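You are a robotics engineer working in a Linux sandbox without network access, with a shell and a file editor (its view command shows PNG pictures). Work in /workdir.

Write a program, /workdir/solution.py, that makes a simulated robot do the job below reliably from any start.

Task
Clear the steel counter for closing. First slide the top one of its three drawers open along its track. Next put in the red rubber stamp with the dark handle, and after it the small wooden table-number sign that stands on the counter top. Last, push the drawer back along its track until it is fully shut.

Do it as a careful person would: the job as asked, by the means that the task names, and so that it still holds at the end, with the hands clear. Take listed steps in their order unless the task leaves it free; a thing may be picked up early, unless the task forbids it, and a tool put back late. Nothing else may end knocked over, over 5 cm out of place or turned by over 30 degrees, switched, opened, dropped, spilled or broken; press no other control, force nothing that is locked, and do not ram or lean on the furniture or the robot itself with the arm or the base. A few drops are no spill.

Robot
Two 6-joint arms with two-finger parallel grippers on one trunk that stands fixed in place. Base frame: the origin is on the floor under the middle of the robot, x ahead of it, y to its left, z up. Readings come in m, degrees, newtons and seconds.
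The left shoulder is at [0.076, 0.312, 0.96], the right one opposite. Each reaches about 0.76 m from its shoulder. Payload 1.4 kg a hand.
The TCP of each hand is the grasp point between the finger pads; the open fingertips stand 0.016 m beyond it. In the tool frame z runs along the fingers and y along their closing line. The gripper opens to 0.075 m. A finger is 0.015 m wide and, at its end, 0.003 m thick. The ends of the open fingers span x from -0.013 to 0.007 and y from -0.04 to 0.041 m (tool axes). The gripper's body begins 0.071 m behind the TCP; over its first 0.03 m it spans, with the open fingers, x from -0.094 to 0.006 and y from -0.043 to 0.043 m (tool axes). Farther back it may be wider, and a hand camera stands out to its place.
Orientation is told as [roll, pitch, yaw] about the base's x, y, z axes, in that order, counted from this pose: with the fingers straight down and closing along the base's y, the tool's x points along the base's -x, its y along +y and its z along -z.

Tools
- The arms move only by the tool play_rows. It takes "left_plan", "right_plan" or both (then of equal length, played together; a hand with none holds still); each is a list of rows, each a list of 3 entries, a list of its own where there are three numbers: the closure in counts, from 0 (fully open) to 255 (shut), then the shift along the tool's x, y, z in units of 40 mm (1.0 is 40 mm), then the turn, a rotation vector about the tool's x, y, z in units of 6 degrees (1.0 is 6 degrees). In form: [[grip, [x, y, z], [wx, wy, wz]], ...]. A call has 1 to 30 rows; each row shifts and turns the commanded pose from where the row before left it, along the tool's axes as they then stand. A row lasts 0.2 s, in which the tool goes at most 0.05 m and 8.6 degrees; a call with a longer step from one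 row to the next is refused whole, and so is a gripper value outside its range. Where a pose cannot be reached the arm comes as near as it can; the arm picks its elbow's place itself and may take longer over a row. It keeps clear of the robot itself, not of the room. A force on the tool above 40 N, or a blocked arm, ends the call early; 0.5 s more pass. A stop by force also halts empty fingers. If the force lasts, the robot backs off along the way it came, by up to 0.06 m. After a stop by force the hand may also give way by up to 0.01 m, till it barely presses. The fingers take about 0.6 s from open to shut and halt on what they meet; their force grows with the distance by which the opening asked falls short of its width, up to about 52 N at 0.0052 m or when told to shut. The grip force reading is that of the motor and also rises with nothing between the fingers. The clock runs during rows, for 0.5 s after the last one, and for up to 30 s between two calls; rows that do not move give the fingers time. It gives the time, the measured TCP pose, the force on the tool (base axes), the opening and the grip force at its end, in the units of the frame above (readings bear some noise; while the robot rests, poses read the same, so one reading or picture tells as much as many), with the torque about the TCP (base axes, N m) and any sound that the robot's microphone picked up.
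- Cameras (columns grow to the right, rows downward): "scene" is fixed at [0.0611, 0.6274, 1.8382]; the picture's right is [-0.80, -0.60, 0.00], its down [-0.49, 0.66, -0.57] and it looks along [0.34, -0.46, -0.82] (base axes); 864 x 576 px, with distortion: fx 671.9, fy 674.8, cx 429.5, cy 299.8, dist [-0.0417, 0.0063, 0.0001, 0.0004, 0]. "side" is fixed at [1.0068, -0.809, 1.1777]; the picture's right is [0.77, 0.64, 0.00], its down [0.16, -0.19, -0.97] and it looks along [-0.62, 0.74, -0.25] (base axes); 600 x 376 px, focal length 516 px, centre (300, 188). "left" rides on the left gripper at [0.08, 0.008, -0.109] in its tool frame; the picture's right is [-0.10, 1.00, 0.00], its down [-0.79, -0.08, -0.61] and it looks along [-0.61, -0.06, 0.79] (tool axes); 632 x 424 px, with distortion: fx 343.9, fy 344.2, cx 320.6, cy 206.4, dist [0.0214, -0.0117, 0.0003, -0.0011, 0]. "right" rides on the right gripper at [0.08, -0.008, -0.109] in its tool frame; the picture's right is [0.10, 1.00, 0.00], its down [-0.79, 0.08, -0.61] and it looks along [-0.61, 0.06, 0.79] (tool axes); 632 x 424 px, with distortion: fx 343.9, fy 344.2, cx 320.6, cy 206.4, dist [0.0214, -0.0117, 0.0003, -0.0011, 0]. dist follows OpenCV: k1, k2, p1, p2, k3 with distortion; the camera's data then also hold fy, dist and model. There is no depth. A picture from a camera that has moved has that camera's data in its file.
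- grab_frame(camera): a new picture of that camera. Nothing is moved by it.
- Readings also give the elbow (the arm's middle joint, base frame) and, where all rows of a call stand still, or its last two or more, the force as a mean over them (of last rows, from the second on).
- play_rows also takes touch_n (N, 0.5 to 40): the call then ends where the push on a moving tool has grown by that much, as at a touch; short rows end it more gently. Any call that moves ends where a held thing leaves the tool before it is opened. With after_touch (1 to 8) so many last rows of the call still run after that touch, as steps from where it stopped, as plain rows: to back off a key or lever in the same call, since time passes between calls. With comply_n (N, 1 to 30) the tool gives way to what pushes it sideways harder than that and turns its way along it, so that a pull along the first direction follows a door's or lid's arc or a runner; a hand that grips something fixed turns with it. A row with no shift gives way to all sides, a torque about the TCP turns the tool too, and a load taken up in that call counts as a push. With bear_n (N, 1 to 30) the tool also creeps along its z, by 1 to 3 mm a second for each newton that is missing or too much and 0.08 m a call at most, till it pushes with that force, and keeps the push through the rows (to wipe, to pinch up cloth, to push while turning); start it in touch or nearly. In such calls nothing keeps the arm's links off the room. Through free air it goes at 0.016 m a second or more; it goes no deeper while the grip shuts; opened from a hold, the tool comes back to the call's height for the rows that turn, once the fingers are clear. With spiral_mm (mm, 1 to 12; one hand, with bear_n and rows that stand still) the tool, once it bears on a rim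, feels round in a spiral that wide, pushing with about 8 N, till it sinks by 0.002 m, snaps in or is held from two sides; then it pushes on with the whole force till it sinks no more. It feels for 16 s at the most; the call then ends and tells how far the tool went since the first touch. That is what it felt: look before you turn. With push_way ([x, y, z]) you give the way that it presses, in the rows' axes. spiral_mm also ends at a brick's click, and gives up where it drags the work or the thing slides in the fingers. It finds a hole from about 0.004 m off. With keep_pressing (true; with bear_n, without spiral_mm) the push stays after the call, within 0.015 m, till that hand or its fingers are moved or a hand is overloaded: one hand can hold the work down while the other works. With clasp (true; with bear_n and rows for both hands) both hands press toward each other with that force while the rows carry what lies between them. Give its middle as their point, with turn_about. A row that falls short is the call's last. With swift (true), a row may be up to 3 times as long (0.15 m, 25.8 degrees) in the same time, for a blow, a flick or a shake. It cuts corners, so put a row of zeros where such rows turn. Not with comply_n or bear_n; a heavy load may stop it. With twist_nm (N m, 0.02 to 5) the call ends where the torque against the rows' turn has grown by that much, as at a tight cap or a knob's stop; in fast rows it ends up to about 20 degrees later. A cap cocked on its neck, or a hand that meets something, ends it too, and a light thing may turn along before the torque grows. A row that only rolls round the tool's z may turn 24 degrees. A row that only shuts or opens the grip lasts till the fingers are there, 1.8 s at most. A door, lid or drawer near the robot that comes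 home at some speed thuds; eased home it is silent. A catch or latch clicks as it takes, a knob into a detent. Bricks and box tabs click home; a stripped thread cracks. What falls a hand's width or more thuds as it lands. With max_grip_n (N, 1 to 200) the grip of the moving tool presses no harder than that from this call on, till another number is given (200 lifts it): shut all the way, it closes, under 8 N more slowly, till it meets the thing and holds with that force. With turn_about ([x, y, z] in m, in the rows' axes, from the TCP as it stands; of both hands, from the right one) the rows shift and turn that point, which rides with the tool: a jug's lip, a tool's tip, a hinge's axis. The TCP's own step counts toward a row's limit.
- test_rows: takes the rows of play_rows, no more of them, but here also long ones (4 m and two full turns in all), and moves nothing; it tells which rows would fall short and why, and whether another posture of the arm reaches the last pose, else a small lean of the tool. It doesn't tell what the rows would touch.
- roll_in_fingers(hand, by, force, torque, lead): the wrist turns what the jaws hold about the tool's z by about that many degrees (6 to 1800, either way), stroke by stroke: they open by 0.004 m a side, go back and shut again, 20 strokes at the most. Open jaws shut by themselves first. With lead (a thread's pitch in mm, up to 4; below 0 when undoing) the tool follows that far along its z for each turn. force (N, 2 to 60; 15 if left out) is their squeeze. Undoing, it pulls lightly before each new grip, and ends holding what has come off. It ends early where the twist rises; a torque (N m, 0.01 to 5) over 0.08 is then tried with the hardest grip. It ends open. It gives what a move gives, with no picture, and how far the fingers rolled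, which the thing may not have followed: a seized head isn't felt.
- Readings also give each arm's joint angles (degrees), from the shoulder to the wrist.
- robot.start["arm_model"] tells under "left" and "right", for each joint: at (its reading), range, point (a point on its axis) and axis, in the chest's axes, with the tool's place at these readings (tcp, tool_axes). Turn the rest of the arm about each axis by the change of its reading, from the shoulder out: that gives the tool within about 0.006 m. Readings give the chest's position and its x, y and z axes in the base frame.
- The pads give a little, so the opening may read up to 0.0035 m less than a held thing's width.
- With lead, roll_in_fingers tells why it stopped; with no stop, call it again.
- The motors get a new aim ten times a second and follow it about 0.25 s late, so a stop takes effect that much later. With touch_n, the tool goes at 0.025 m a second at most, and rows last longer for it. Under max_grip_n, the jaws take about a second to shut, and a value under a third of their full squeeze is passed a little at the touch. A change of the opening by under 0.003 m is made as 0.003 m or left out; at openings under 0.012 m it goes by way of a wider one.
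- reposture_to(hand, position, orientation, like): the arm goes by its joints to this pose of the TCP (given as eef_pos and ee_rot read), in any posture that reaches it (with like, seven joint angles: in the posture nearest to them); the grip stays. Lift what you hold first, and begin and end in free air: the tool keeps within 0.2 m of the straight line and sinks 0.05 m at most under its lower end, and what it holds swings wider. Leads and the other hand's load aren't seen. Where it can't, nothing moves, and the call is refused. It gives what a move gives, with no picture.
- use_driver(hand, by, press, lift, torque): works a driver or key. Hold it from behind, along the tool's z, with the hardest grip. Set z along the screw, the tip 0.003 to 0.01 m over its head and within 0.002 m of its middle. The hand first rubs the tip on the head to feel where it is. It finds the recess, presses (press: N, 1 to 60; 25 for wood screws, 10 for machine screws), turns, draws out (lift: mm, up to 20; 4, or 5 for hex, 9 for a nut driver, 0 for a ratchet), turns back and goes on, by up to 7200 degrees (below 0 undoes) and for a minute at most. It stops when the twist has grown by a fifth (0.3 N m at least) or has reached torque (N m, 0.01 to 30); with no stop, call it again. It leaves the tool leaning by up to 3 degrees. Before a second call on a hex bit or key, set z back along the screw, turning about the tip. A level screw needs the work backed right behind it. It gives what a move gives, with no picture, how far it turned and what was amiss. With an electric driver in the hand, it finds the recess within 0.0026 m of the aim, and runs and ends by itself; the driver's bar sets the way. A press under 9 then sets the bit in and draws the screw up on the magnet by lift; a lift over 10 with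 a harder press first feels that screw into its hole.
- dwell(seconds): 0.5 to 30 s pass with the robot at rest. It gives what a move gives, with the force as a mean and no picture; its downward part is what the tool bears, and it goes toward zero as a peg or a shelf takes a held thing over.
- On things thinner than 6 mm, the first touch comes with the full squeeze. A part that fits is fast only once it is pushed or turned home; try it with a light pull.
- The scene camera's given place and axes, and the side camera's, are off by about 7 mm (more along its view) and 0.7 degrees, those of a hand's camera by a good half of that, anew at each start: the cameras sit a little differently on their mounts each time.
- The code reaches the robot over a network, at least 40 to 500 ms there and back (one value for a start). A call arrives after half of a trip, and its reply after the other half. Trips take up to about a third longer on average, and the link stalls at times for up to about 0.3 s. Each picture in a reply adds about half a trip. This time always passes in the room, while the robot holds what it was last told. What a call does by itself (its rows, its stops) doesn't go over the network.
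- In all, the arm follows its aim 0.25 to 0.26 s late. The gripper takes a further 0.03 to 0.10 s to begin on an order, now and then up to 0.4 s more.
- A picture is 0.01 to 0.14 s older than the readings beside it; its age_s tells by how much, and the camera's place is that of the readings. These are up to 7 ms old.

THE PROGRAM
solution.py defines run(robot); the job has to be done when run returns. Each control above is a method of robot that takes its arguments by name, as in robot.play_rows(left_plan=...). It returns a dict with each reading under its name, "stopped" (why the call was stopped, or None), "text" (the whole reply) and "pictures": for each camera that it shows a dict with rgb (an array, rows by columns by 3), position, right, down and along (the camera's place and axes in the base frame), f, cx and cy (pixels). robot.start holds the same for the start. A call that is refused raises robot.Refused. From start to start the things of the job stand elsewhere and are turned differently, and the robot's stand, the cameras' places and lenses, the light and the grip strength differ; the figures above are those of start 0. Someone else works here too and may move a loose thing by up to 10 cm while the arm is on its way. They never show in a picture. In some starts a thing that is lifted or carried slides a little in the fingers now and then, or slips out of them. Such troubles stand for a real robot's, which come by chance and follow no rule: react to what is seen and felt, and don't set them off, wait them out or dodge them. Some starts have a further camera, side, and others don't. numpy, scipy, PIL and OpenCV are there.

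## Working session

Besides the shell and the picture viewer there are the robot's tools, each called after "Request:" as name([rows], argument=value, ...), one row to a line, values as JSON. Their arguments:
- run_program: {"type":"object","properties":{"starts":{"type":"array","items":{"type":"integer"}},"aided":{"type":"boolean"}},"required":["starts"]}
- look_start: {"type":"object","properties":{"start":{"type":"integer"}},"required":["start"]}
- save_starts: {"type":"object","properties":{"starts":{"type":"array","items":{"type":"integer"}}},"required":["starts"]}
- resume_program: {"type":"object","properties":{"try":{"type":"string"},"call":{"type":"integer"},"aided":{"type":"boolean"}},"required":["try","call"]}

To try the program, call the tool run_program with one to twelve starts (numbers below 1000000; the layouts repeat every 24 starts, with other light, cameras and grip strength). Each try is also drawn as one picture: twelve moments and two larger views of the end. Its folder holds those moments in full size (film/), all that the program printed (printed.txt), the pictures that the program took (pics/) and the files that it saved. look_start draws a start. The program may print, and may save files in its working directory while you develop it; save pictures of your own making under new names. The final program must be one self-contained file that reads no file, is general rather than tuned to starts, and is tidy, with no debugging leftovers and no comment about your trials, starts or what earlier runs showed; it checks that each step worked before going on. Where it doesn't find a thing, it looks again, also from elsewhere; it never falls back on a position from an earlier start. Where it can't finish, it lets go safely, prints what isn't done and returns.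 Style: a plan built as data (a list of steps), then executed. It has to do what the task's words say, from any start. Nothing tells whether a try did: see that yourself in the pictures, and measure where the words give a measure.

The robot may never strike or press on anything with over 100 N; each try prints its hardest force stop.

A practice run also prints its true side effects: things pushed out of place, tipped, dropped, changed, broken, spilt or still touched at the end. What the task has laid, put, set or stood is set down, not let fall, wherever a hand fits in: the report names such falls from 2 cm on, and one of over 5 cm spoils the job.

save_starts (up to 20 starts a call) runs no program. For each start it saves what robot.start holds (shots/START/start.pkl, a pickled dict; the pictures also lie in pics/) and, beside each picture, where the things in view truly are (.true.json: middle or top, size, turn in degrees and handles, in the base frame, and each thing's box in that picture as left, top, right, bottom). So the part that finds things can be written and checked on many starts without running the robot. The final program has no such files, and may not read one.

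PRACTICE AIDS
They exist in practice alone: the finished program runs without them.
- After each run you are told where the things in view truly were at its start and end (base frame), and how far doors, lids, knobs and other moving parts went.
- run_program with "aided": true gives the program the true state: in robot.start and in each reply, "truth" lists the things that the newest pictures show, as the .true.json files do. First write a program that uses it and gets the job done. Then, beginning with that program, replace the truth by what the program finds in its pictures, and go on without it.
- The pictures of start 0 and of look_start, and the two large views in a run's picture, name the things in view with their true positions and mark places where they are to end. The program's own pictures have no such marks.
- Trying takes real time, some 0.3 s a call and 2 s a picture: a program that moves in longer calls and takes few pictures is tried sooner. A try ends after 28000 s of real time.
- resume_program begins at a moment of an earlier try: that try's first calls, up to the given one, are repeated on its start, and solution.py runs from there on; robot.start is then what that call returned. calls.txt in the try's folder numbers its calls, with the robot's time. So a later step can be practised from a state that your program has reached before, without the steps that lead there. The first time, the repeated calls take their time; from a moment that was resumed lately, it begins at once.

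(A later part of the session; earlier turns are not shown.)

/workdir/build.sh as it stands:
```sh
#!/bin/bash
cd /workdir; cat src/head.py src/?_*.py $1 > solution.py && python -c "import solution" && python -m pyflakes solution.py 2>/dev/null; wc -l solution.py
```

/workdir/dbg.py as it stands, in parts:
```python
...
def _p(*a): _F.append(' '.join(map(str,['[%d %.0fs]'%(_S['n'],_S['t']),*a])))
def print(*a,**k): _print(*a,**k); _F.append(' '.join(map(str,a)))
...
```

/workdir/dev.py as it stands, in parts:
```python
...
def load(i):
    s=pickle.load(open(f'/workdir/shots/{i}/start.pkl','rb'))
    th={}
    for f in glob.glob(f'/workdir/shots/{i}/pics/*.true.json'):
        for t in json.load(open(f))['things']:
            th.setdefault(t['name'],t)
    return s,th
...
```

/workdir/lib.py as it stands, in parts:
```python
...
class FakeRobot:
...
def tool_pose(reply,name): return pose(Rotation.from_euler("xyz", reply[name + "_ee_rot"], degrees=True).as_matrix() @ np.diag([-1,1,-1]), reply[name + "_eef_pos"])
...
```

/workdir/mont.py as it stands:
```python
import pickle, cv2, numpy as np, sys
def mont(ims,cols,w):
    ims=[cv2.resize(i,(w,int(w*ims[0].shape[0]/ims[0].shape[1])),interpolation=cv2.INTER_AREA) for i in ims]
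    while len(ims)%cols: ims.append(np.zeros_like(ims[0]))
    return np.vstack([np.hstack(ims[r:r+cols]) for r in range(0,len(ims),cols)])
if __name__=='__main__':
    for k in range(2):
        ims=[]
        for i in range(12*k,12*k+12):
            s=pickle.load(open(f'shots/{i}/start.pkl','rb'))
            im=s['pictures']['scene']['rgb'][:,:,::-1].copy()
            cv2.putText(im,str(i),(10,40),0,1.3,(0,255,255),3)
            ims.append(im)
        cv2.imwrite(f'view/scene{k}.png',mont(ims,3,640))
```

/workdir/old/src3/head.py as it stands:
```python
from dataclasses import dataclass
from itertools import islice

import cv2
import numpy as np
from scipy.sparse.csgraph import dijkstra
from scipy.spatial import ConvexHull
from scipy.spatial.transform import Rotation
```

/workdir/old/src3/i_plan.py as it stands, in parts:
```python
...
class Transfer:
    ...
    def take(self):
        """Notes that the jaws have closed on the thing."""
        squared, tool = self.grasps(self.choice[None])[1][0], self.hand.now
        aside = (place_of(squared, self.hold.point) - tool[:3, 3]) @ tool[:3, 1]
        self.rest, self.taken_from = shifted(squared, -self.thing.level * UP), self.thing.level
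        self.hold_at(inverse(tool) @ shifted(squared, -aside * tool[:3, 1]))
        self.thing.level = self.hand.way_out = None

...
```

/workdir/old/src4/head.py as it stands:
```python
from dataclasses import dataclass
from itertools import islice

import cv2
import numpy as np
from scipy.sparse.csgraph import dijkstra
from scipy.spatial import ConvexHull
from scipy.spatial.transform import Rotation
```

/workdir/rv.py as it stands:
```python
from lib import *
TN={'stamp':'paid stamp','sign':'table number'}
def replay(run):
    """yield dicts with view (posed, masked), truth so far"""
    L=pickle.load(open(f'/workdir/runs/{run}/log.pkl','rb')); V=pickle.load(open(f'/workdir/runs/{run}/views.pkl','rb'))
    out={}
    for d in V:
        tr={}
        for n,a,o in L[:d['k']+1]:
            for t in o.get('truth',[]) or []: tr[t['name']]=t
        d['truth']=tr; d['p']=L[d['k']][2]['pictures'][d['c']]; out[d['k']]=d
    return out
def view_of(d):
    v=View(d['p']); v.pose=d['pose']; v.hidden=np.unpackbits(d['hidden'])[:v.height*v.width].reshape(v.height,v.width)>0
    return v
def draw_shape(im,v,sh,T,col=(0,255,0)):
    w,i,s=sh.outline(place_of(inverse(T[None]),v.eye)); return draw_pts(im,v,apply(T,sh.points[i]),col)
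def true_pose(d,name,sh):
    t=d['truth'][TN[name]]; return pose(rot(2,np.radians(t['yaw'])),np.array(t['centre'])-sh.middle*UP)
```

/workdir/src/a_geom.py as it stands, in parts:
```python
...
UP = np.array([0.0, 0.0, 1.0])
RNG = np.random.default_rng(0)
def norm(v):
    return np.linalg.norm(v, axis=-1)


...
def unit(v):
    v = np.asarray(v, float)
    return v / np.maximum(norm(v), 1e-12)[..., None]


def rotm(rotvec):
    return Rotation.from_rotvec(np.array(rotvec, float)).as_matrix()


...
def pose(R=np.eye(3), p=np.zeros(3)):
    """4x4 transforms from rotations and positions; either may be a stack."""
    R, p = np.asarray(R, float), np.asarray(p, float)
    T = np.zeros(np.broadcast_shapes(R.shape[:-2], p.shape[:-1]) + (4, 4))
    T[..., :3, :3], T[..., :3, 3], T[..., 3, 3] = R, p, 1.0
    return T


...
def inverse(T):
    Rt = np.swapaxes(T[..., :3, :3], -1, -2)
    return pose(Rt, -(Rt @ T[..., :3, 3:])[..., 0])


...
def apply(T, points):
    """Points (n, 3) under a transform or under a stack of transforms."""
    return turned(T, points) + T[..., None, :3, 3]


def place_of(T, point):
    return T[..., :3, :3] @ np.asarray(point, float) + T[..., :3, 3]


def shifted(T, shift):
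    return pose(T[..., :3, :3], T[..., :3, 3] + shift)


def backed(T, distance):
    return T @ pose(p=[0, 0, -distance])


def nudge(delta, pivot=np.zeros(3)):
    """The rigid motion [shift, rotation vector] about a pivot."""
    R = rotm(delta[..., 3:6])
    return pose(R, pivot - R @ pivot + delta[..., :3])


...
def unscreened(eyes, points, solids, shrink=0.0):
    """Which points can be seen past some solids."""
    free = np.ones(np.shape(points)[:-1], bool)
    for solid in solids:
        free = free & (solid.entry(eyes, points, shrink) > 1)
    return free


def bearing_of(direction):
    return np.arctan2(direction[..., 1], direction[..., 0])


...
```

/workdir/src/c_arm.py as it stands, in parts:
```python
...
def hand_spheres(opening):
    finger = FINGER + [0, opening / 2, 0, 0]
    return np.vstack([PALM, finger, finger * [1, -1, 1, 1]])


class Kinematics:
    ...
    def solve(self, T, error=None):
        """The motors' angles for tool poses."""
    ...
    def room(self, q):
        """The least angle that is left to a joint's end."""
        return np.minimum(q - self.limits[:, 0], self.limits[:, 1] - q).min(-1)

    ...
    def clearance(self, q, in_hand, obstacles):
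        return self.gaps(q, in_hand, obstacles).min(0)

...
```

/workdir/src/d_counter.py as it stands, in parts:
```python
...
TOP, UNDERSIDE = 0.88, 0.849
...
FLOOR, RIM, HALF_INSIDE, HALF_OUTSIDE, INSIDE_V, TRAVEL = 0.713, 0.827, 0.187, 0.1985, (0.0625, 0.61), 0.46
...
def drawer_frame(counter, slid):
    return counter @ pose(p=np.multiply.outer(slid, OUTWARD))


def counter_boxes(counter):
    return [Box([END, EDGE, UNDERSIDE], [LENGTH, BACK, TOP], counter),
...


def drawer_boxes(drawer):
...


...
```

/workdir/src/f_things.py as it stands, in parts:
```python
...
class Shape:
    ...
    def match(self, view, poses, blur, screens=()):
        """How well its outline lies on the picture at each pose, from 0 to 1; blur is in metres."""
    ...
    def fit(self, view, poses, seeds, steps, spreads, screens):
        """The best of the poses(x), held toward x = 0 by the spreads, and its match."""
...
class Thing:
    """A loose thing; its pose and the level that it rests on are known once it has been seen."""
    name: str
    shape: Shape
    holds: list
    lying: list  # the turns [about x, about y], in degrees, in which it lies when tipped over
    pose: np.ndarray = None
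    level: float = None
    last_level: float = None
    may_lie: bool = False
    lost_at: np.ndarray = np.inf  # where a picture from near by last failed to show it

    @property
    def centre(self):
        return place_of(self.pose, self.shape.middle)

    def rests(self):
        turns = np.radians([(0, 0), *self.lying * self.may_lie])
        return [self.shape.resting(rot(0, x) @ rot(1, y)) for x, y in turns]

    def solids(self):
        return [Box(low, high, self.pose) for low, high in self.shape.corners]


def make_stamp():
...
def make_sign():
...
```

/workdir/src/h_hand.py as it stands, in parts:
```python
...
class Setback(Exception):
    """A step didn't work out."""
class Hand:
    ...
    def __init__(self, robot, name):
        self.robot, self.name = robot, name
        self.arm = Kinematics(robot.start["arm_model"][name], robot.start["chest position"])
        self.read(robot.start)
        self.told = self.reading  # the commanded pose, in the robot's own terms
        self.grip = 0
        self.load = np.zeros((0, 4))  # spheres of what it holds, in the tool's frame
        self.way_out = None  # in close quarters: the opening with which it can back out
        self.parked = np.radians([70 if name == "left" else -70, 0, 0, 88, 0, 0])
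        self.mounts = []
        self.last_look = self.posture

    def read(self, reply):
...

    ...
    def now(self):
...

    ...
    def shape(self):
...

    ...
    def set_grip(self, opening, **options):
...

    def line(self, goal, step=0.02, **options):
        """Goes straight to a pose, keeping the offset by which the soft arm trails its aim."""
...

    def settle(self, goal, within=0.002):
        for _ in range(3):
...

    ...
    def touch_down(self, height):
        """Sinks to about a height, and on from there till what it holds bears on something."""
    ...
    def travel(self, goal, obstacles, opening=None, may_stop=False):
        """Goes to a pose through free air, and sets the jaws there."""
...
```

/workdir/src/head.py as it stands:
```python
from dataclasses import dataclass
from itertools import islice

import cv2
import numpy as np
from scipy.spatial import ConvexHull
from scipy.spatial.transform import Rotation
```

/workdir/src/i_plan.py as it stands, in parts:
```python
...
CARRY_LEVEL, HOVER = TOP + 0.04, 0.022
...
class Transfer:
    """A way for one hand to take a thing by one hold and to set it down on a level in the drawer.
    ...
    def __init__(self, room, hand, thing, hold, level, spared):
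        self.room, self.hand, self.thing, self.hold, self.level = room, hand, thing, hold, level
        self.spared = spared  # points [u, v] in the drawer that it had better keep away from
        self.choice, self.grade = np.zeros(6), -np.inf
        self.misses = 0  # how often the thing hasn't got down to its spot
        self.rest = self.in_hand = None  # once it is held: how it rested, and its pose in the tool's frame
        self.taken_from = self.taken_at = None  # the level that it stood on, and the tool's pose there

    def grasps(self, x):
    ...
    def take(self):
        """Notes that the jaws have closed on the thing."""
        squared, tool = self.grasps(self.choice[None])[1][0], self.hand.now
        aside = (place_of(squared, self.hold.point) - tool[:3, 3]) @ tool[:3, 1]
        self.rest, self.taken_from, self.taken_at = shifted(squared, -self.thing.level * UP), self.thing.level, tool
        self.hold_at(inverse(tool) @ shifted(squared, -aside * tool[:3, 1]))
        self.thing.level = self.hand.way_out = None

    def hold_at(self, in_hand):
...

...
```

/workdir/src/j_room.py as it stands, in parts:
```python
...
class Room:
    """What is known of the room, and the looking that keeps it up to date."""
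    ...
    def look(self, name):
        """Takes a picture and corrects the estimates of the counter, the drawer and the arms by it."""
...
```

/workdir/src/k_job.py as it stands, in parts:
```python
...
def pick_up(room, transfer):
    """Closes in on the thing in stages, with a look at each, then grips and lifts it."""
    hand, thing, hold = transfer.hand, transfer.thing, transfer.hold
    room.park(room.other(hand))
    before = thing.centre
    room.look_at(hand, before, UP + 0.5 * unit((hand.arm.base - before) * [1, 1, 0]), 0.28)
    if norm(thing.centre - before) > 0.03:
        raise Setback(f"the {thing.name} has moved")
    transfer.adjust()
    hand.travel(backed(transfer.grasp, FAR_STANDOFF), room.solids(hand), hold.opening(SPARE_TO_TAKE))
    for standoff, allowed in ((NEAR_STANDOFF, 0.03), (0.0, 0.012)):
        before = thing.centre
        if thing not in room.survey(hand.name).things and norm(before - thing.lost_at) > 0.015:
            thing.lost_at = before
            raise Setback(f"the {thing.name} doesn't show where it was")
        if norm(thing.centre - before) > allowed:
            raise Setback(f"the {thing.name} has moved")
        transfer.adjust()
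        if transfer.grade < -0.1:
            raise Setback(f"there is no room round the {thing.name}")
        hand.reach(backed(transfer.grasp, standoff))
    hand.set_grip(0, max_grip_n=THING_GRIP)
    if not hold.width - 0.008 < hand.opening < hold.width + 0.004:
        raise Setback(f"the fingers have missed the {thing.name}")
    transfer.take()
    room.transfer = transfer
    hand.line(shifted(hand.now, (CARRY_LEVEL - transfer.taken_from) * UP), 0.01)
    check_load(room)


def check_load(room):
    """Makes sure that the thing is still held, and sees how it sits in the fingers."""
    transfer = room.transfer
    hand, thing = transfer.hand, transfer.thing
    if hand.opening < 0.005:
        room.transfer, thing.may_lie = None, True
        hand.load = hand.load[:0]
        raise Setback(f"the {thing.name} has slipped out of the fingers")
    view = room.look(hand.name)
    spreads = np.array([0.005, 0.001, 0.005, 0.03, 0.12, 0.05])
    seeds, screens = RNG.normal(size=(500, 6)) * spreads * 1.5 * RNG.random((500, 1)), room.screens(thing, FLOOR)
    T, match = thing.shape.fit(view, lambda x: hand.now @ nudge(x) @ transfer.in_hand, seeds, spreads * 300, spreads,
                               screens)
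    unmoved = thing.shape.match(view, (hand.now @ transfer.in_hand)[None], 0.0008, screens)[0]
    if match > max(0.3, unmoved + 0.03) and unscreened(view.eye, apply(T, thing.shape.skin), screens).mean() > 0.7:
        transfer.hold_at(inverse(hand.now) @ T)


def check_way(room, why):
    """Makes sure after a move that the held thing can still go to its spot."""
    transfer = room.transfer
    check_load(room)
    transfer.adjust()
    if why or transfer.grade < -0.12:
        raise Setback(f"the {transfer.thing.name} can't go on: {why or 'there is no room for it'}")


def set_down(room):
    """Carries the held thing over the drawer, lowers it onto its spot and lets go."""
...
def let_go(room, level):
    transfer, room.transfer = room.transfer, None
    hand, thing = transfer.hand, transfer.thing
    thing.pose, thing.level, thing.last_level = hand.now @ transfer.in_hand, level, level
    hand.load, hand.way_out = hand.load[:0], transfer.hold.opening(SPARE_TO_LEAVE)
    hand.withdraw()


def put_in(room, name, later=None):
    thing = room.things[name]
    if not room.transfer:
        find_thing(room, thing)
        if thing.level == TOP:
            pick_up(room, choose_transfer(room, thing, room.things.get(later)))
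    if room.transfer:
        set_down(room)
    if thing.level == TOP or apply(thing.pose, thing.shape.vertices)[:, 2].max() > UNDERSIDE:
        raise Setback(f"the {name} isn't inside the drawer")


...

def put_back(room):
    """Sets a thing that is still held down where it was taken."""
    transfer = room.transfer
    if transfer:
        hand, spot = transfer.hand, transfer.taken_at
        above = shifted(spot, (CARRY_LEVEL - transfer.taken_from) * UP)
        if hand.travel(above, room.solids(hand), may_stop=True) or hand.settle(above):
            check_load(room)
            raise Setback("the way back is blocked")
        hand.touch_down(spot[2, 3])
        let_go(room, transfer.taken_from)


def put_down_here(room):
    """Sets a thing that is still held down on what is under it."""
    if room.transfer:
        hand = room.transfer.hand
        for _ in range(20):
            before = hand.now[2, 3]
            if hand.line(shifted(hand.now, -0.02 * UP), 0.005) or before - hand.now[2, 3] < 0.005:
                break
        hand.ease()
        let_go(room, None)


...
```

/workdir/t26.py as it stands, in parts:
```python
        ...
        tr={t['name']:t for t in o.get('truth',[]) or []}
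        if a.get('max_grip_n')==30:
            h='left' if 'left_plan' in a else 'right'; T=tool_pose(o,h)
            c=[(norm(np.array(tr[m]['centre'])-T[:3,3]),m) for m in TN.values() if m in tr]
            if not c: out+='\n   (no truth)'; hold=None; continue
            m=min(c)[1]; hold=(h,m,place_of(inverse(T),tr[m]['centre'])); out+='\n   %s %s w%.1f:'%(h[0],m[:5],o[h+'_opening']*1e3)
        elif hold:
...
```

```bash
cd /workdir && export OMP_NUM_THREADS=1; cat > t27.py <<'E'
from rv import *
import os
# collect held views with the believed in-hand pose at gripping
out=[]
for run in sorted(os.listdir('runs')):
    if not os.path.exists(f'runs/{run}/views.pkl') or run<'007': continue
    L=pickle.load(open(f'runs/{run}/log.pkl','rb')); D=replay(run); hold=None
    for k,(n,a,o) in enumerate(L):
        if 'time' in o: last=o
        if a.get('max_grip_n')==30:
            h='left' if 'left_plan' in a else 'right'; w=o[h+'_opening']
            kp=max(j for j in D if j<k and D[j]['c']==h); d=D[kp]; rp=[x for _,_,x in L[:kp] if 'time' in x][-1]
            tool=tool_pose(o,h); E=d['tool'][:3,:3]@tool_pose(rp,h)[:3,:3].T
            tool=pose(E@tool[:3,:3],tool[:3,3]+d['tool'][:3,3]-tool_pose(rp,h)[:3,3])
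            name='stamp' if .02<w<.052 else 'sign'; th=make_stamp() if name=='stamp' else make_sign()
            js=[j for j in D if j<k and name in D[j]['things']]; th.pose=D[max(js)]['things'][name]; th.level=TOP
            H=min(th.holds,key=lambda H:abs(H.width-w)+.1*abs(place_of(th.pose,H.point)[2]-tool[2,3]))
            class Hd: now=tool
            T=Transfer(None,Hd,th,H,FLOOR,None); T.choice[0]=bearing_of(tool[:3,1]); T.take(); hold=(h,name,T.in_hand,H); first=True
        elif hold:
            h,name,ih,H=hold
            if h+'_plan' in a and a[h+'_plan'][0][0]<255 or last[h+'_opening']<.005: hold=None; continue
            if k in D and D[k]['c']==h and run!='008_start7': out.append(dict(run=run,k=k,name=name,ih=ih,H=H.point,w=H.width,first=first,d=D[k])); first=False
pickle.dump(out,open('held.pkl','wb')); print(len(out))
E
python t27.py; cat > t28.py <<'E'
from rv import *
sh={'stamp':make_stamp().shape,'sign':make_sign().shape}
for e in pickle.load(open('held.pkl','rb')):
    d=e['d']; v=view_of(d); S=sh[e['name']]; now=d['tool']; ih=e['ih']; C=d['counter']
    screens=[s for s in counter_boxes(C)+drawer_boxes(drawer_frame(C,d['slid'])) if s.top>FLOOR+.002]
    un=S.match(v,(now@ih)[None],.0008,screens)[0]; o=''
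    for spreads,drop in((np.array([0.005,0.001,0.005,0.03,0.12,0.05]),0),(np.array([0.025,0.001,0.025,0.04,0.3,0.06]),.055)):
        seeds=RNG.normal(size=(600,6))*[0.005,0.001,0.005,0.03,0.12,0.05]*1.5*RNG.random((600,1)); seeds[:,:3]-=RNG.random((600,1))*drop*now[2,:3]
        T,m=S.fit(v,lambda x:now@nudge(x)@ih,seeds,np.array([0.005,0.001,0.005,0.03,0.12,0.05])*300,spreads,screens)
        o+=' %.2f/%2.0f'%(m,1e3*norm(place_of(T,e['H'])-place_of(now@ih,e['H'])))
    if e['first']: print('\n%-11s %-5s %2.0f'%(e['run'],e['name'],e['w']*1e3),end='')
    print(' | %.2f%s'%(un,o),end='')
E
python t28.py | cut -c1-110
```

```text
134

007_start1  stamp 30 | 0.34 0.53/ 8 0.55/10 | 0.47 0.55/ 5 0.53/ 4 | 0.38 0.51/ 7 0.48/ 3
007_start1  sign  12 | 0.45 0.54/ 3 0.54/ 2 | 0.51 0.56/ 2 0.55/ 2 | 0.18 0.20/ 1 0.20/ 3
007_start10 stamp 30 | 0.43 0.52/ 4 0.53/ 4 | 0.27 0.40/ 2 0.42/10 | 0.37 0.50/ 4 0.43/10
007_start10 sign  12 | 0.24 0.45/ 3 0.46/ 4 | 0.34 0.51/ 3 0.52/ 2 | 0.24 0.34/ 4 0.34/ 6
007_start11 stamp 30 | 0.37 0.52/ 7 0.53/ 8 | 0.37 0.52/ 4 0.53/ 6 | 0.27 0.48/ 9 0.50/12
007_start11 sign  12 | 0.53 0.54/ 0 0.54/ 1 | 0.42 0.55/ 1 0.55/ 1 | 0.12 0.18/10 0.21/16
007_start12 stamp 30 | 0.37 0.50/ 1 0.49/ 1 | 0.53 0.59/ 3 0.60/ 3 | 0.47 0.57/ 3 0.57/ 4
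007_start12 sign  59 | 0.49 0.56/ 5 0.57/ 4 | 0.43 0.56/ 5 0.55/ 8 | 0.25 0.40/ 5 0.39/ 8
007_start14 stamp 30 | 0.44 0.57/ 5 0.58/ 4 | 0.38 0.46/ 5 0.47/ 5 | 0.38 0.45/ 1 0.46/ 3
007_start14 sign  12 | 0.38 0.44/ 1 0.44/ 1 | 0.46 0.48/ 3 0.48/ 4 | 0.25 0.29/ 2 0.28/ 6
007_start16 stamp 30 | 0.56 0.57/ 0 0.57/ 1 | 0.30 0.45/ 8 0.49/14 | 0.32 0.39/ 3 0.40/ 4
007_start16 sign  12 | 0.30 0.47/ 6 0.47/ 6 | 0.33 0.52/ 7 0.53/ 6 | 0.13 0.16/ 2 0.16/25 | 0.28 0.54/ 5 0.56/
007_start2  stamp 30 | 0.55 0.55/ 1 0.55/ 1 | 0.53 0.57/ 0 0.57/ 0 | 0.48 0.55/ 2 0.55/ 2
007_start2  sign  59 | 0.53 0.56/ 4 0.57/ 5 | 0.47 0.57/ 4 0.57/ 8 | 0.27 0.40/ 5 0.39/ 8
008_start13 stamp 30 | 0.25 0.32/ 5 0.32/ 5 | 0.37 0.58/ 6 0.59/ 5 | 0.22 0.53/ 7 0.55/ 8
008_start13 sign  12 | 0.18 0.50/ 4 0.51/ 4 | 0.16 0.54/ 8 0.55/10 | 0.17 0.22/ 2 0.28/28
008_start3  stamp 30 | 0.48 0.57/ 2 0.58/ 3 | 0.50 0.61/ 2 0.58/ 2 | 0.24 0.24/ 1 0.24/ 2
008_start3  sign  12 | 0.45 0.49/ 1 0.49/ 1 | 0.54 0.58/ 1 0.57/ 1 | 0.28 0.32/ 1 0.33/ 5
008_start4  stamp 30 | 0.11 0.45/ 8 0.47/10 | 0.17 0.46/ 8 0.43/17 | 0.11 0.51/ 8 0.53/11
008_start40 stamp 30 | 0.19 0.30/ 6 0.32/13 | 0.15 0.24/ 9 0.29/13 | 0.14 0.29/11 0.32/14 | 0.17 0.23/12 0.29/
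008_start40 sign  12 | 0.38 0.51/ 1 0.51/ 1 | 0.51 0.56/ 1 0.57/ 2 | 0.14 0.24/ 6 0.25/10
008_start5  stamp 30 | 0.35 0.54/ 2 0.54/ 2 | 0.34 0.59/ 2 0.59/ 2 | 0.36 0.61/ 2 0.61/ 2
008_start6  stamp 30 | 0.59 0.60/ 0 0.60/ 2 | 0.54 0.59/ 1 0.59/ 1 | 0.31 0.31/ 1 0.32/ 8
008_start6  sign  12 | 0.41 0.57/ 3 0.53/ 9 | 0.30 0.52/ 3 0.52/ 4 | 0.26 0.46/ 3 0.45/ 5
008_start8  stamp 30 | 0.47 0.57/ 4 0.57/ 4 | 0.34 0.59/ 4 0.59/ 5 | 0.32 0.54/ 5 0.54/ 4
008_start8  sign  12 | 0.39 0.48/ 1 0.48/ 2 | 0.54 0.56/ 2 0.56/ 3 | 0.23 0.28/ 2 0.23/26
008_start9  stamp 30 | 0.48 0.55/ 2 0.56/ 3 | 0.48 0.58/ 1 0.59/ 3 | 0.25 0.25/ 1 0.27/ 4
008_start9  sign  12 | 0.29 0.49/ 2 0.49/ 2 | 0.45 0.59/ 1 0.59/ 2 | 0.14 0.19/ 9 0.21/15
009_start15 stamp 47 | 0.24 0.49/ 5 0.50/ 7 | 0.31 0.48/ 7 0.49/ 9 | 0.22 0.46/ 9 0.47/ 9
009_start15 sign  59 | 0.25 0.59/ 4 0.60/ 5 | 0.31 0.60/ 4 0.59/11 | 0.26 0.34/ 5 0.36/16
009_start17 stamp 30 | 0.42 0.53/ 2 0.54/ 2 | 0.44 0.54/ 2 0.56/ 6 | 0.16 0.48/ 5 0.48/ 6
009_start17 sign  59 | 0.48 0.59/ 5 0.59/ 5 | 0.51 0.59/ 5 0.59/ 5 | 0.15 0.37/ 5 0.40/18
009_start18 stamp 30 | 0.43 0.53/ 3 0.53/ 4 | 0.36 0.51/ 4 0.52/22 | 0.39 0.58/ 2 0.59/ 4
009_start18 sign  12 | 0.33 0.46/ 7 0.48/ 8 | 0.41 0.53/ 2 0.53/ 3 | 0.12 0.25/ 9 0.27/17
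009_start19 stamp 30 | 0.34 0.50/ 5 0.52/ 7 | 0.23 0.53/ 5 0.56/ 8 | 0.24 0.53/ 5 0.55/ 7
009_start19 sign  12 | 0.40 0.51/ 1 0.51/ 1 | 0.49 0.53/ 1 0.53/ 1 | 0.23 0.29/ 4 0.27/35
009_start3  stamp 30 | 0.49 0.51/ 2 0.50/ 2 | 0.52 0.59/ 2 0.58/ 2 | 0.27 0.29/ 3 0.29/ 8
009_start3  sign  12 | 0.49 0.51/ 0 0.51/ 1 | 0.55 0.60/ 1 0.58/ 2 | 0.30 0.33/ 1 0.34/ 7
009_start5  stamp 30 | 0.44 0.49/ 4 0.49/ 4 | 0.36 0.57/ 9 0.56/ 8 | 0.35 0.55/ 9 0.57/10
009_start5  sign  59 | 0.40 0.54/ 4 0.56/ 4 | 0.40 0.58/ 4 0.57/10 | 0.08 0.37/ 8 0.41/20
009_start7  stamp 30 | 0.27 0.52/ 6 0.50/ 6 | 0.29 0.47/ 1 0.48/ 9 | 0.31 0.53/ 5 0.55/ 7
009_start7  sign  59 | 0.19 0.56/ 4 0.56/ 6 | 0.32 0.61/ 4 0.62/ 4 | 0.18 0.35/ 4 0.36/19
009_start9  stamp 30 | 0.56 0.59/ 2 0.59/ 3 | 0.52 0.55/ 2 0.55/ 3 | 0.27 0.31/ 1 0.32/ 3
009_start9  sign  12 | 0.02 0.23/25 0.52/41
```

```bash
cd /workdir && export OMP_NUM_THREADS=1; grep -h "reach" runs/009_start15/dbg.txt runs/009_start17/dbg.txt | grep -v "reach miss" | cut -c1-400; python - <<'E'
from lib import *
for run in('009_start15','009_start17'):
    L=pickle.load(open(f'runs/{run}/log.pkl','rb')); R=Room(FakeRobot(L[0][2]))
    for k,(n,a,o) in enumerate(L):
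        if 'out of reach' in o.get('text',''):
            h='left' if 'left_plan' in a else 'right'; H=R.hands[h]; T=tool_pose(last,h); print(run,k,h,len(a[h+'_plan']))
            for i,r in enumerate(a[h+'_plan']):
                T=T@pose(rotm(np.radians(np.array(r[2])*6)),np.array(r[1])*.04); q=H.arm.solve(T)
                if i%2==0: print(i+1,T[:3,3].round(3),np.degrees(q).round(0),'room %.0f'%np.degrees(H.arm.room(q)),'gap %.0f'%(1e3*H.arm.clearance(q,hand_spheres(.075),[])))
            print(o[h+'_joint angles'],np.degrees(H.arm.limits).T)
        if 'time' in o: last=o
E
```

```text
[69 151s]   !! None | None | ['left hand out of reach, approached as far as the arm can: row 15 (row 15: joint 4 at its end (1 is at the shoulder); short by 0.005 m and 1.0 degrees)']
put the stamp into the drawer: the left arm stopped on its way: out of reach
[126 304s]   !! None | None | ['right hand out of reach, approached as far as the arm can: row 28 (row 28: joint 4 at its end (1 is at the shoulder); short by 0.005 m and 1.0 degrees)']
draw the hands clear: the right arm stopped on its way: out of reach
009_start15 69 left 15
1 [0.49  0.419 1.039] [ 23.  16. -10.  48. -23.  12.] room 40 gap 97
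3 [0.448 0.46  1.035] [ 29.  14.  -9.  54. -20.  10.] room 34 gap 97
5 [0.401 0.493 1.031] [ 36.  12.  -8.  59. -17.   9.] room 29 gap 97
7 [0.349 0.517 1.03 ] [ 42.  10.  -6.  65. -14.   7.] room 23 gap 98
9 [0.293 0.532 1.03 ] [ 49.   7.  -5.  71. -10.   5.] room 17 gap 98
11 [0.235 0.536 1.032] [57.  5. -3. 77. -6.  3.] room 11 gap 84
13 [0.178 0.529 1.036] [64.  2. -2. 83. -3.  1.] room 5 gap 67
15 [0.145 0.519 1.04 ] [69.  1. -0. 87. -0. -0.] room 1 gap 58
[-68.9, 0.9, 0.0, 88.8, 87.7, 89.5, 0.0] [[-140.     -88.     -64.239  -88.     -88.    -118.   ]
 [ 140.     118.      85.      88.      88.     118.   ]]
009_start17 126 right 28
1 [0.426 0.016 0.877] [29. 31. 12.  9. 32. 18.] room 56 gap 94
3 [ 0.452 -0.031  0.882] [23. 29. 11. 13. 30. 17.] room 58 gap 94
5 [ 0.473 -0.087  0.89 ] [16. 27. 11. 18. 28. 16.] room 60 gap 95
7 [ 0.485 -0.146  0.898] [ 9. 25. 10. 24. 26. 14.] room 62 gap 95
9 [ 0.488 -0.206  0.908] [ 3. 23.  9. 29. 23. 13.] room 59 gap 96
11 [ 0.482 -0.265  0.918] [-5. 21.  8. 35. 21. 12.] room 53 gap 96
13 [ 0.466 -0.322  0.928] [-12.  19.   7.  41.  19.  11.] room 47 gap 96
15 [ 0.44  -0.376  0.94 ] [-19.  17.   6.  47.  16.   9.] room 41 gap 97
17 [ 0.406 -0.424  0.953] [-27.  14.   6.  53.  14.   8.] room 35 gap 97
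19 [ 0.363 -0.464  0.967] [-35.  12.   5.  59.  11.   6.] room 29 gap 97
21 [ 0.314 -0.496  0.982] [-43.   9.   4.  65.   9.   5.] room 23 gap 98
23 [ 0.259 -0.516  0.998] [-51.   7.   3.  72.   6.   4.] room 16 gap 86
25 [ 0.202 -0.524  1.016] [-60.   4.   2.  79.   3.   2.] room 9 gap 70
27 [ 0.15  -0.52   1.033] [-68.   1.   1.  86.   0.   1.] room 2 gap 58
[-69.2, 0.9, 0.0, 89.6, 87.6, 89.6, 0.2] [[-140.      -88.      -64.2343  -88.      -88.     -118.    ]
 [ 140.      118.       85.       88.       88.      118.    ]]
```

```bash
cd /workdir && python - <<'E'
p='src/h_hand.py'; s=open(p).read()
s=s.replace("0, 0, 88, 0, 0])","0, 0, 80, 0, 0])")
open(p,'w').write(s)

p='src/f_things.py'; s=open(p).read()
s=s.replace('''    may_lie: bool = False
''','''    may_lie: bool = False
    retakes: int = 0  # after a fall: the tries that are left to take it again and set it down
''')
open(p,'w').write(s)

p='src/i_plan.py'; s=open(p).read()
s=s.replace("        self.taken_from = self.taken_at = None  # the level that it stood on, and the tool's pose there\n","        self.taken_from = None  # the level that it stood on\n")
s=s.replace("self.rest, self.taken_from, self.taken_at = shifted(squared, -self.thing.level * UP), self.thing.level, tool","self.rest, self.taken_from = shifted(squared, -self.thing.level * UP), self.thing.level")
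open(p,'w').write(s)

p='src/k_job.py'; s=open(p).read()
a=s.index('    hand.line(shifted(hand.now, (CARRY_LEVEL - transfer.taken_from)'); b=s.index('def check_way(')
s=s[:a]+'''    hand.line(shifted(hand.now, (CARRY_LEVEL - transfer.taken_from) * UP), 0.01)
    check_load(room)
    if norm(place_of(transfer.in_hand, hold.point)) > 0.017:
        put_back(room)
        raise Setback(f"the {thing.name} has slid in the fingers")


def check_load(room):
    """Makes sure that the thing is still held, and sees how it sits in the fingers."""
    transfer = room.transfer
    hand, thing = transfer.hand, transfer.thing
    if hand.opening < 0.005:
        room.transfer, thing.may_lie, thing.retakes = None, True, 3
        hand.load = hand.load[:0]
        raise Setback(f"the {thing.name} has slipped out of the fingers")
    view, screens = room.look(hand.name), room.screens(thing, FLOOR)
    play = np.array([0.005, 0.001, 0.005, 0.03, 0.12, 0.05])

    def poses(x):
        return hand.now @ nudge(x) @ transfer.in_hand

    to_beat = max(0.3, thing.shape.match(view, poses(np.zeros((1, 6))), 0.0008, screens)[0] + 0.03)
    for sag, spreads in ((0.0, play), (0.055, play * [5, 1, 5, 1, 3, 1])):
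        seeds = RNG.normal(size=(600, 6)) * play * 1.5 * RNG.random((600, 1))
        seeds[:, :3] -= RNG.random((600, 1)) * sag * hand.now[2, :3]
        T, match = thing.shape.fit(view, poses, seeds, play * 300, spreads, screens)
        if match > to_beat and unscreened(view.eye, apply(T, thing.shape.skin), screens).mean() > 0.7:
            transfer.hold_at(inverse(hand.now) @ T)
        to_beat = max(to_beat, match) + 0.07


'''+s[b:]
s=s.replace('''    thing.pose, thing.level, thing.last_level = hand.now @ transfer.in_hand, level, level
''','''    thing.pose, thing.level, thing.last_level, thing.retakes = hand.now @ transfer.in_hand, level, level, 0
''')
s=s.replace('''        if thing.level == TOP:
            pick_up(room, choose''','''        if thing.level == TOP or thing.retakes > 0:
            thing.retakes -= 1
            pick_up(room, choose''')
a=s.index('def put_back('); b=s.index('def put_down_here(')
s=s[:a]+'''def put_back(room):
    """Sets a thing that is still held down where it was taken."""
    transfer = room.transfer
    if transfer:
        hand, level = transfer.hand, transfer.taken_from
        spot = shifted(transfer.rest, level * UP) @ inverse(transfer.in_hand)
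        above = shifted(spot, (CARRY_LEVEL - level) * UP)
        is_away = norm((spot - hand.now)[:2, 3]) > 0.03
        if is_away and (hand.travel(above, room.solids(hand), may_stop=True) or hand.settle(above)):
            check_load(room)
            raise Setback("the way back is blocked")
        hand.line(shifted(spot, 0.008 * UP), 0.008)
        hand.touch_down(spot[2, 3])
        let_go(room, level)


'''+s[b:]
open(p,'w').write(s)
E
grep -h "held" runs/00[789]*/dbg.txt | grep -v stopped | sed 's/.*held/held/' | cut -c1-62 | awk '{gsub(/[\[\]]/," "); x=$6;y=$7;z=$8; d=sqrt(x*x+y*y+z*z); if(d>11) print $0, "d=" d}' | head -30
```

```text
held stamp open 0.0281 point  -11.7   0.7   1.7  lean 2.3 err  d=11.8436
held sign open 0.0602 point  -11.8   0.4  -9.3  lean 2.0 err   d=15.0296
held stamp open 0.0481 point  12.3  1.2  1.9  lean 6.6 err  -2 d=12.5036
held stamp open 0.0481 point  12.3  1.5  1.6  lean 0.7 err  2. d=12.494
```

```bash
cd /workdir && python - <<'E'
p='src/k_job.py'; s=open(p).read()
s=s.replace('''    room.transfer = transfer
    hand.line(shifted(hand.now, (CARRY''','''    room.transfer, before = transfer, place_of(transfer.in_hand, hold.point)
    hand.line(shifted(hand.now, (CARRY''')
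s=s.replace("if norm(place_of(transfer.in_hand, hold.point)) > 0.017:","if norm(place_of(transfer.in_hand, hold.point) - before) > 0.012:")
open(p,'w').write(s)
E
cat > fault.py <<'E'


# ---- practice-only faults
FAULTS=dict(FAULTSPEC)
_CNT={}
def _faulty(room,f=check_load):
    T=room.transfer; n=_CNT[T.thing.name]=_CNT.get(T.thing.name,0)+1; kind=FAULTS.get((T.thing.name,n)); h=T.hand
    if kind and h.opening>.005:
        _p('FAULT',kind)
        if kind=='tip':
            ax=unit(np.cross(h.now[:3,1],UP)); P=nudge(np.r_[0,0,0,ax*.75],h.now[:3,3])@h.now
            if h.arm.room(h.arm.solve(P))<0: P=nudge(np.r_[0,0,0,-ax*.75],h.now[:3,3])@h.now
            h.line(P,.01)
        h.set_grip(.075); h.line(backed(h.now,.02),.01); h.set_grip(0)
    return f(room)
check_load=_faulty
E
cat > buildf.sh <<'E'
#!/bin/bash
cd /workdir; (cat dbg.py; sed "s/FAULTSPEC/$1/" fault.py) > /tmp/dbgf.py; ./build.sh /tmp/dbgf.py
E
chmod +x buildf.sh; ./buildf.sh "{('stamp',1):'tip',('sign',2):'drop'}"
```

```text
1938 solution.py
```

Request:
run_program(starts=[20,21,22], aided=true)

```text
start 20: the program ran to its end; ended at 484 s after 156 calls; force stops 0; side effects: none; picture: runs/010_start20/film.png
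truly, at the start (base frame, m): top counter drawer middle [0.601, 0.393, 0.744], slid to 0.0 (shut 0.0, open 0.46); paid stamp middle [0.563, 0.333, 0.916], turned 44.0 degrees; table number middle [0.443, 0.33, 0.921], turned 143.0 degrees; dish cloth middle [0.472, 0.747, 0.897], its own corners [[0.574, 0.737, 0.891], [0.456, 0.716, 0.881], [0.361, 0.787, 0.881], [0.573, 0.807, 0.881]], 34% lying open; dish cloth middle [0.65, 0.661, 0.898], its own corners [[0.695, 0.764, 0.881], [0.651, 0.692, 0.881], [0.659, 0.621, 0.881], [0.74, 0.649, 0.881]], 27% lying open
truly, at the end (base frame, m): top counter drawer middle [0.601, 0.0, 0.744], slid to 0.3929 (shut 0.0, open 0.46); paid stamp middle [0.757, 0.386, 0.895], turned 125.0 degrees; inside of the top counter drawer top [0.601, 0.078, 0.713], turned -180.0 degrees; table number middle [0.443, 0.33, 0.921], turned 143.0 degrees; dish cloth middle [0.472, 0.747, 0.897], its own corners [[0.574, 0.737, 0.891], [0.456, 0.716, 0.881], [0.361, 0.787, 0.881], [0.573, 0.807, 0.881]], 34% lying open
truly, parts that move: top counter drawer slides from 0 (shut) to 460 (open) mm: 0 at the start, 0 to 392.9 on the way, 392.9 at the end; middle counter drawer slides from 0 (shut) to 460 (open) mm: 0 at the start, 0 to 0 on the way, 0 at the end; calculator clear key slides from 0 (shut) to 2 (open) mm: -0 at the start, -0 to -0 on the way, -0 at the end; calculator zero key slides from 0 (shut) to 2 (open) mm: -0 at the start, -0 to -0 on the way, -0 at the end; calculator two key slides from 0 (shut) to 2 (open) mm: -0 at the start, -0 to -0 on the way, -0 at the end; calculator divide key slides from 0 (shut) to 2 (open) mm: -0 at the start, -0 to -0 on the way, -0 at the end; calculator three key slides from 0 (shut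) to 2 (open) mm: -0 at the start, -0 to -0 on the way, -0 at the end; calculator equals key slides from 0 (shut) to 2 (open) mm: -0 at the start, -0 to -0 on the way, -0 at the end
put the stamp into the drawer: the stamp has slipped out of the fingers
put the stamp into the drawer: the stamp has moved
put the stamp into the drawer: no hand can take the stamp to a free place in the drawer
put the stamp into the drawer: no hand can take the stamp to a free place in the drawer
put the stamp into the drawer: no hand can take the stamp to a free place in the drawer
put the stamp into the drawer: no hand can take the stamp to a free place in the drawer
put the stamp into the drawer: no hand can take the stamp to a free place in the drawer
Not done: put the stamp into the drawer; put the sign into the drawer; push the drawer shut; draw the hands clear.

start 21: the program ran to its end; ended at 597 s after 228 calls; force stops 0; side effects: number was dropped, not set down; table number was let fall 20 cm into its place; picture: runs/010_start21/film.png
truly, at the start (base frame, m): top counter drawer middle [0.601, 0.393, 0.744], slid to 0.0 (shut 0.0, open 0.46); paid stamp middle [0.584, 0.286, 0.916], turned 133.0 degrees; table number middle [0.426, 0.348, 0.921], turned -150.0 degrees; dish cloth middle [0.472, 0.747, 0.897], its own corners [[0.574, 0.737, 0.891], [0.456, 0.716, 0.881], [0.361, 0.787, 0.881], [0.573, 0.807, 0.881]], 34% lying open; dish cloth middle [0.65, 0.661, 0.898], its own corners [[0.695, 0.764, 0.881], [0.651, 0.692, 0.881], [0.659, 0.621, 0.881], [0.74, 0.649, 0.881]], 27% lying open
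truly, at the end (base frame, m): top counter drawer middle [0.601, 0.393, 0.744], slid to 0.0 (shut 0.0, open 0.46); paid stamp middle [0.54, 0.38, 0.733], turned 118.0 degrees; table number middle [0.473, 0.461, 0.754], turned 163.0 degrees; dish cloth middle [0.472, 0.747, 0.897], its own corners [[0.574, 0.737, 0.891], [0.456, 0.716, 0.881], [0.361, 0.787, 0.881], [0.573, 0.807, 0.881]], 34% lying open
truly, parts that move: top counter drawer slides from 0 (shut) to 460 (open) mm: 0 at the start, 0 to 393.7 on the way, 0 at the end; middle counter drawer slides from 0 (shut) to 460 (open) mm: 0 at the start, 0 to 0 on the way, 0 at the end; calculator zero key slides from 0 (shut) to 2 (open) mm: -0 at the start, -0 to -0 on the way, -0 at the end; calculator four key slides from 0 (shut) to 2 (open) mm: -0 at the start, -0 to -0 on the way, -0 at the end; calculator two key slides from 0 (shut) to 2 (open) mm: -0 at the start, -0 to -0 on the way, -0 at the end; calculator divide key slides from 0 (shut) to 2 (open) mm: -0 at the start, -0 to -0 on the way, -0 at the end; calculator five key slides from 0 (shut) to 2 (open) mm: -0 at the start, -0 to -0 on the way, -0 at the end; calculator seven key slides from 0 (shut) to 2 (open) mm: -0 at the start, -0 to -0 on the way, -0 at the end
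put the stamp into the drawer: the stamp has slipped out of the fingers
put the stamp into the drawer: the fingers have missed the stamp
put the sign into the drawer: the sign has slipped out of the fingers
put the sign into the drawer: the sign doesn't show where it was
The stamp and the sign are in the top drawer, and it is shut.

start 22: the program ran to its end; ended at 852 s after 195 calls; force stops 0; side effects: paid stamp was dropped, not set down; paid stamp was let fall 5 cm into its place; picture: runs/010_start22/film.png
truly, at the start (base frame, m): top counter drawer middle [0.703, 0.206, 0.744], slid to 0.0 (shut 0.0, open 0.46); paid stamp middle [0.472, 0.158, 0.916], turned -84.0 degrees; table number middle [0.513, 0.283, 0.921], turned -46.0 degrees
truly, at the end (base frame, m): top counter drawer middle [0.483, -0.013, 0.744], slid to 0.31 (shut 0.0, open 0.46); paid stamp middle [0.474, 0.25, 0.9], turned 99.0 degrees; inside of the top counter drawer top [0.538, 0.042, 0.713], turned 135.0 degrees; table number middle [0.516, 0.286, 0.921], turned -43.0 degrees
truly, parts that move: top counter drawer slides from 0 (shut) to 460 (open) mm: 0 at the start, 0 to 310.3 on the way, 310 at the end; middle counter drawer slides from 0 (shut) to 460 (open) mm: 0 at the start, 0 to 0 on the way, 0 at the end; calculator clear key slides from 0 (shut) to 2 (open) mm: -0 at the start, -0 to -0 on the way, -0 at the end; calculator zero key slides from 0 (shut) to 2 (open) mm: -0 at the start, -0 to -0 on the way, -0 at the end
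put the stamp into the drawer: the stamp has slipped out of the fingers
put the stamp into the drawer: no hand can take the stamp to a free place in the drawer
put the stamp into the drawer: no hand can take the stamp to a free place in the drawer
put the stamp into the drawer: no hand can take the stamp to a free place in the drawer
put the stamp into the drawer: no hand can take the stamp to a free place in the drawer
put the stamp into the drawer: no hand can take the stamp to a free place in the drawer
put the stamp into the drawer: no hand can take the stamp to a free place in the drawer
Not done: put the stamp into the drawer; put the sign into the drawer; push the drawer shut; draw the hands clear.
```

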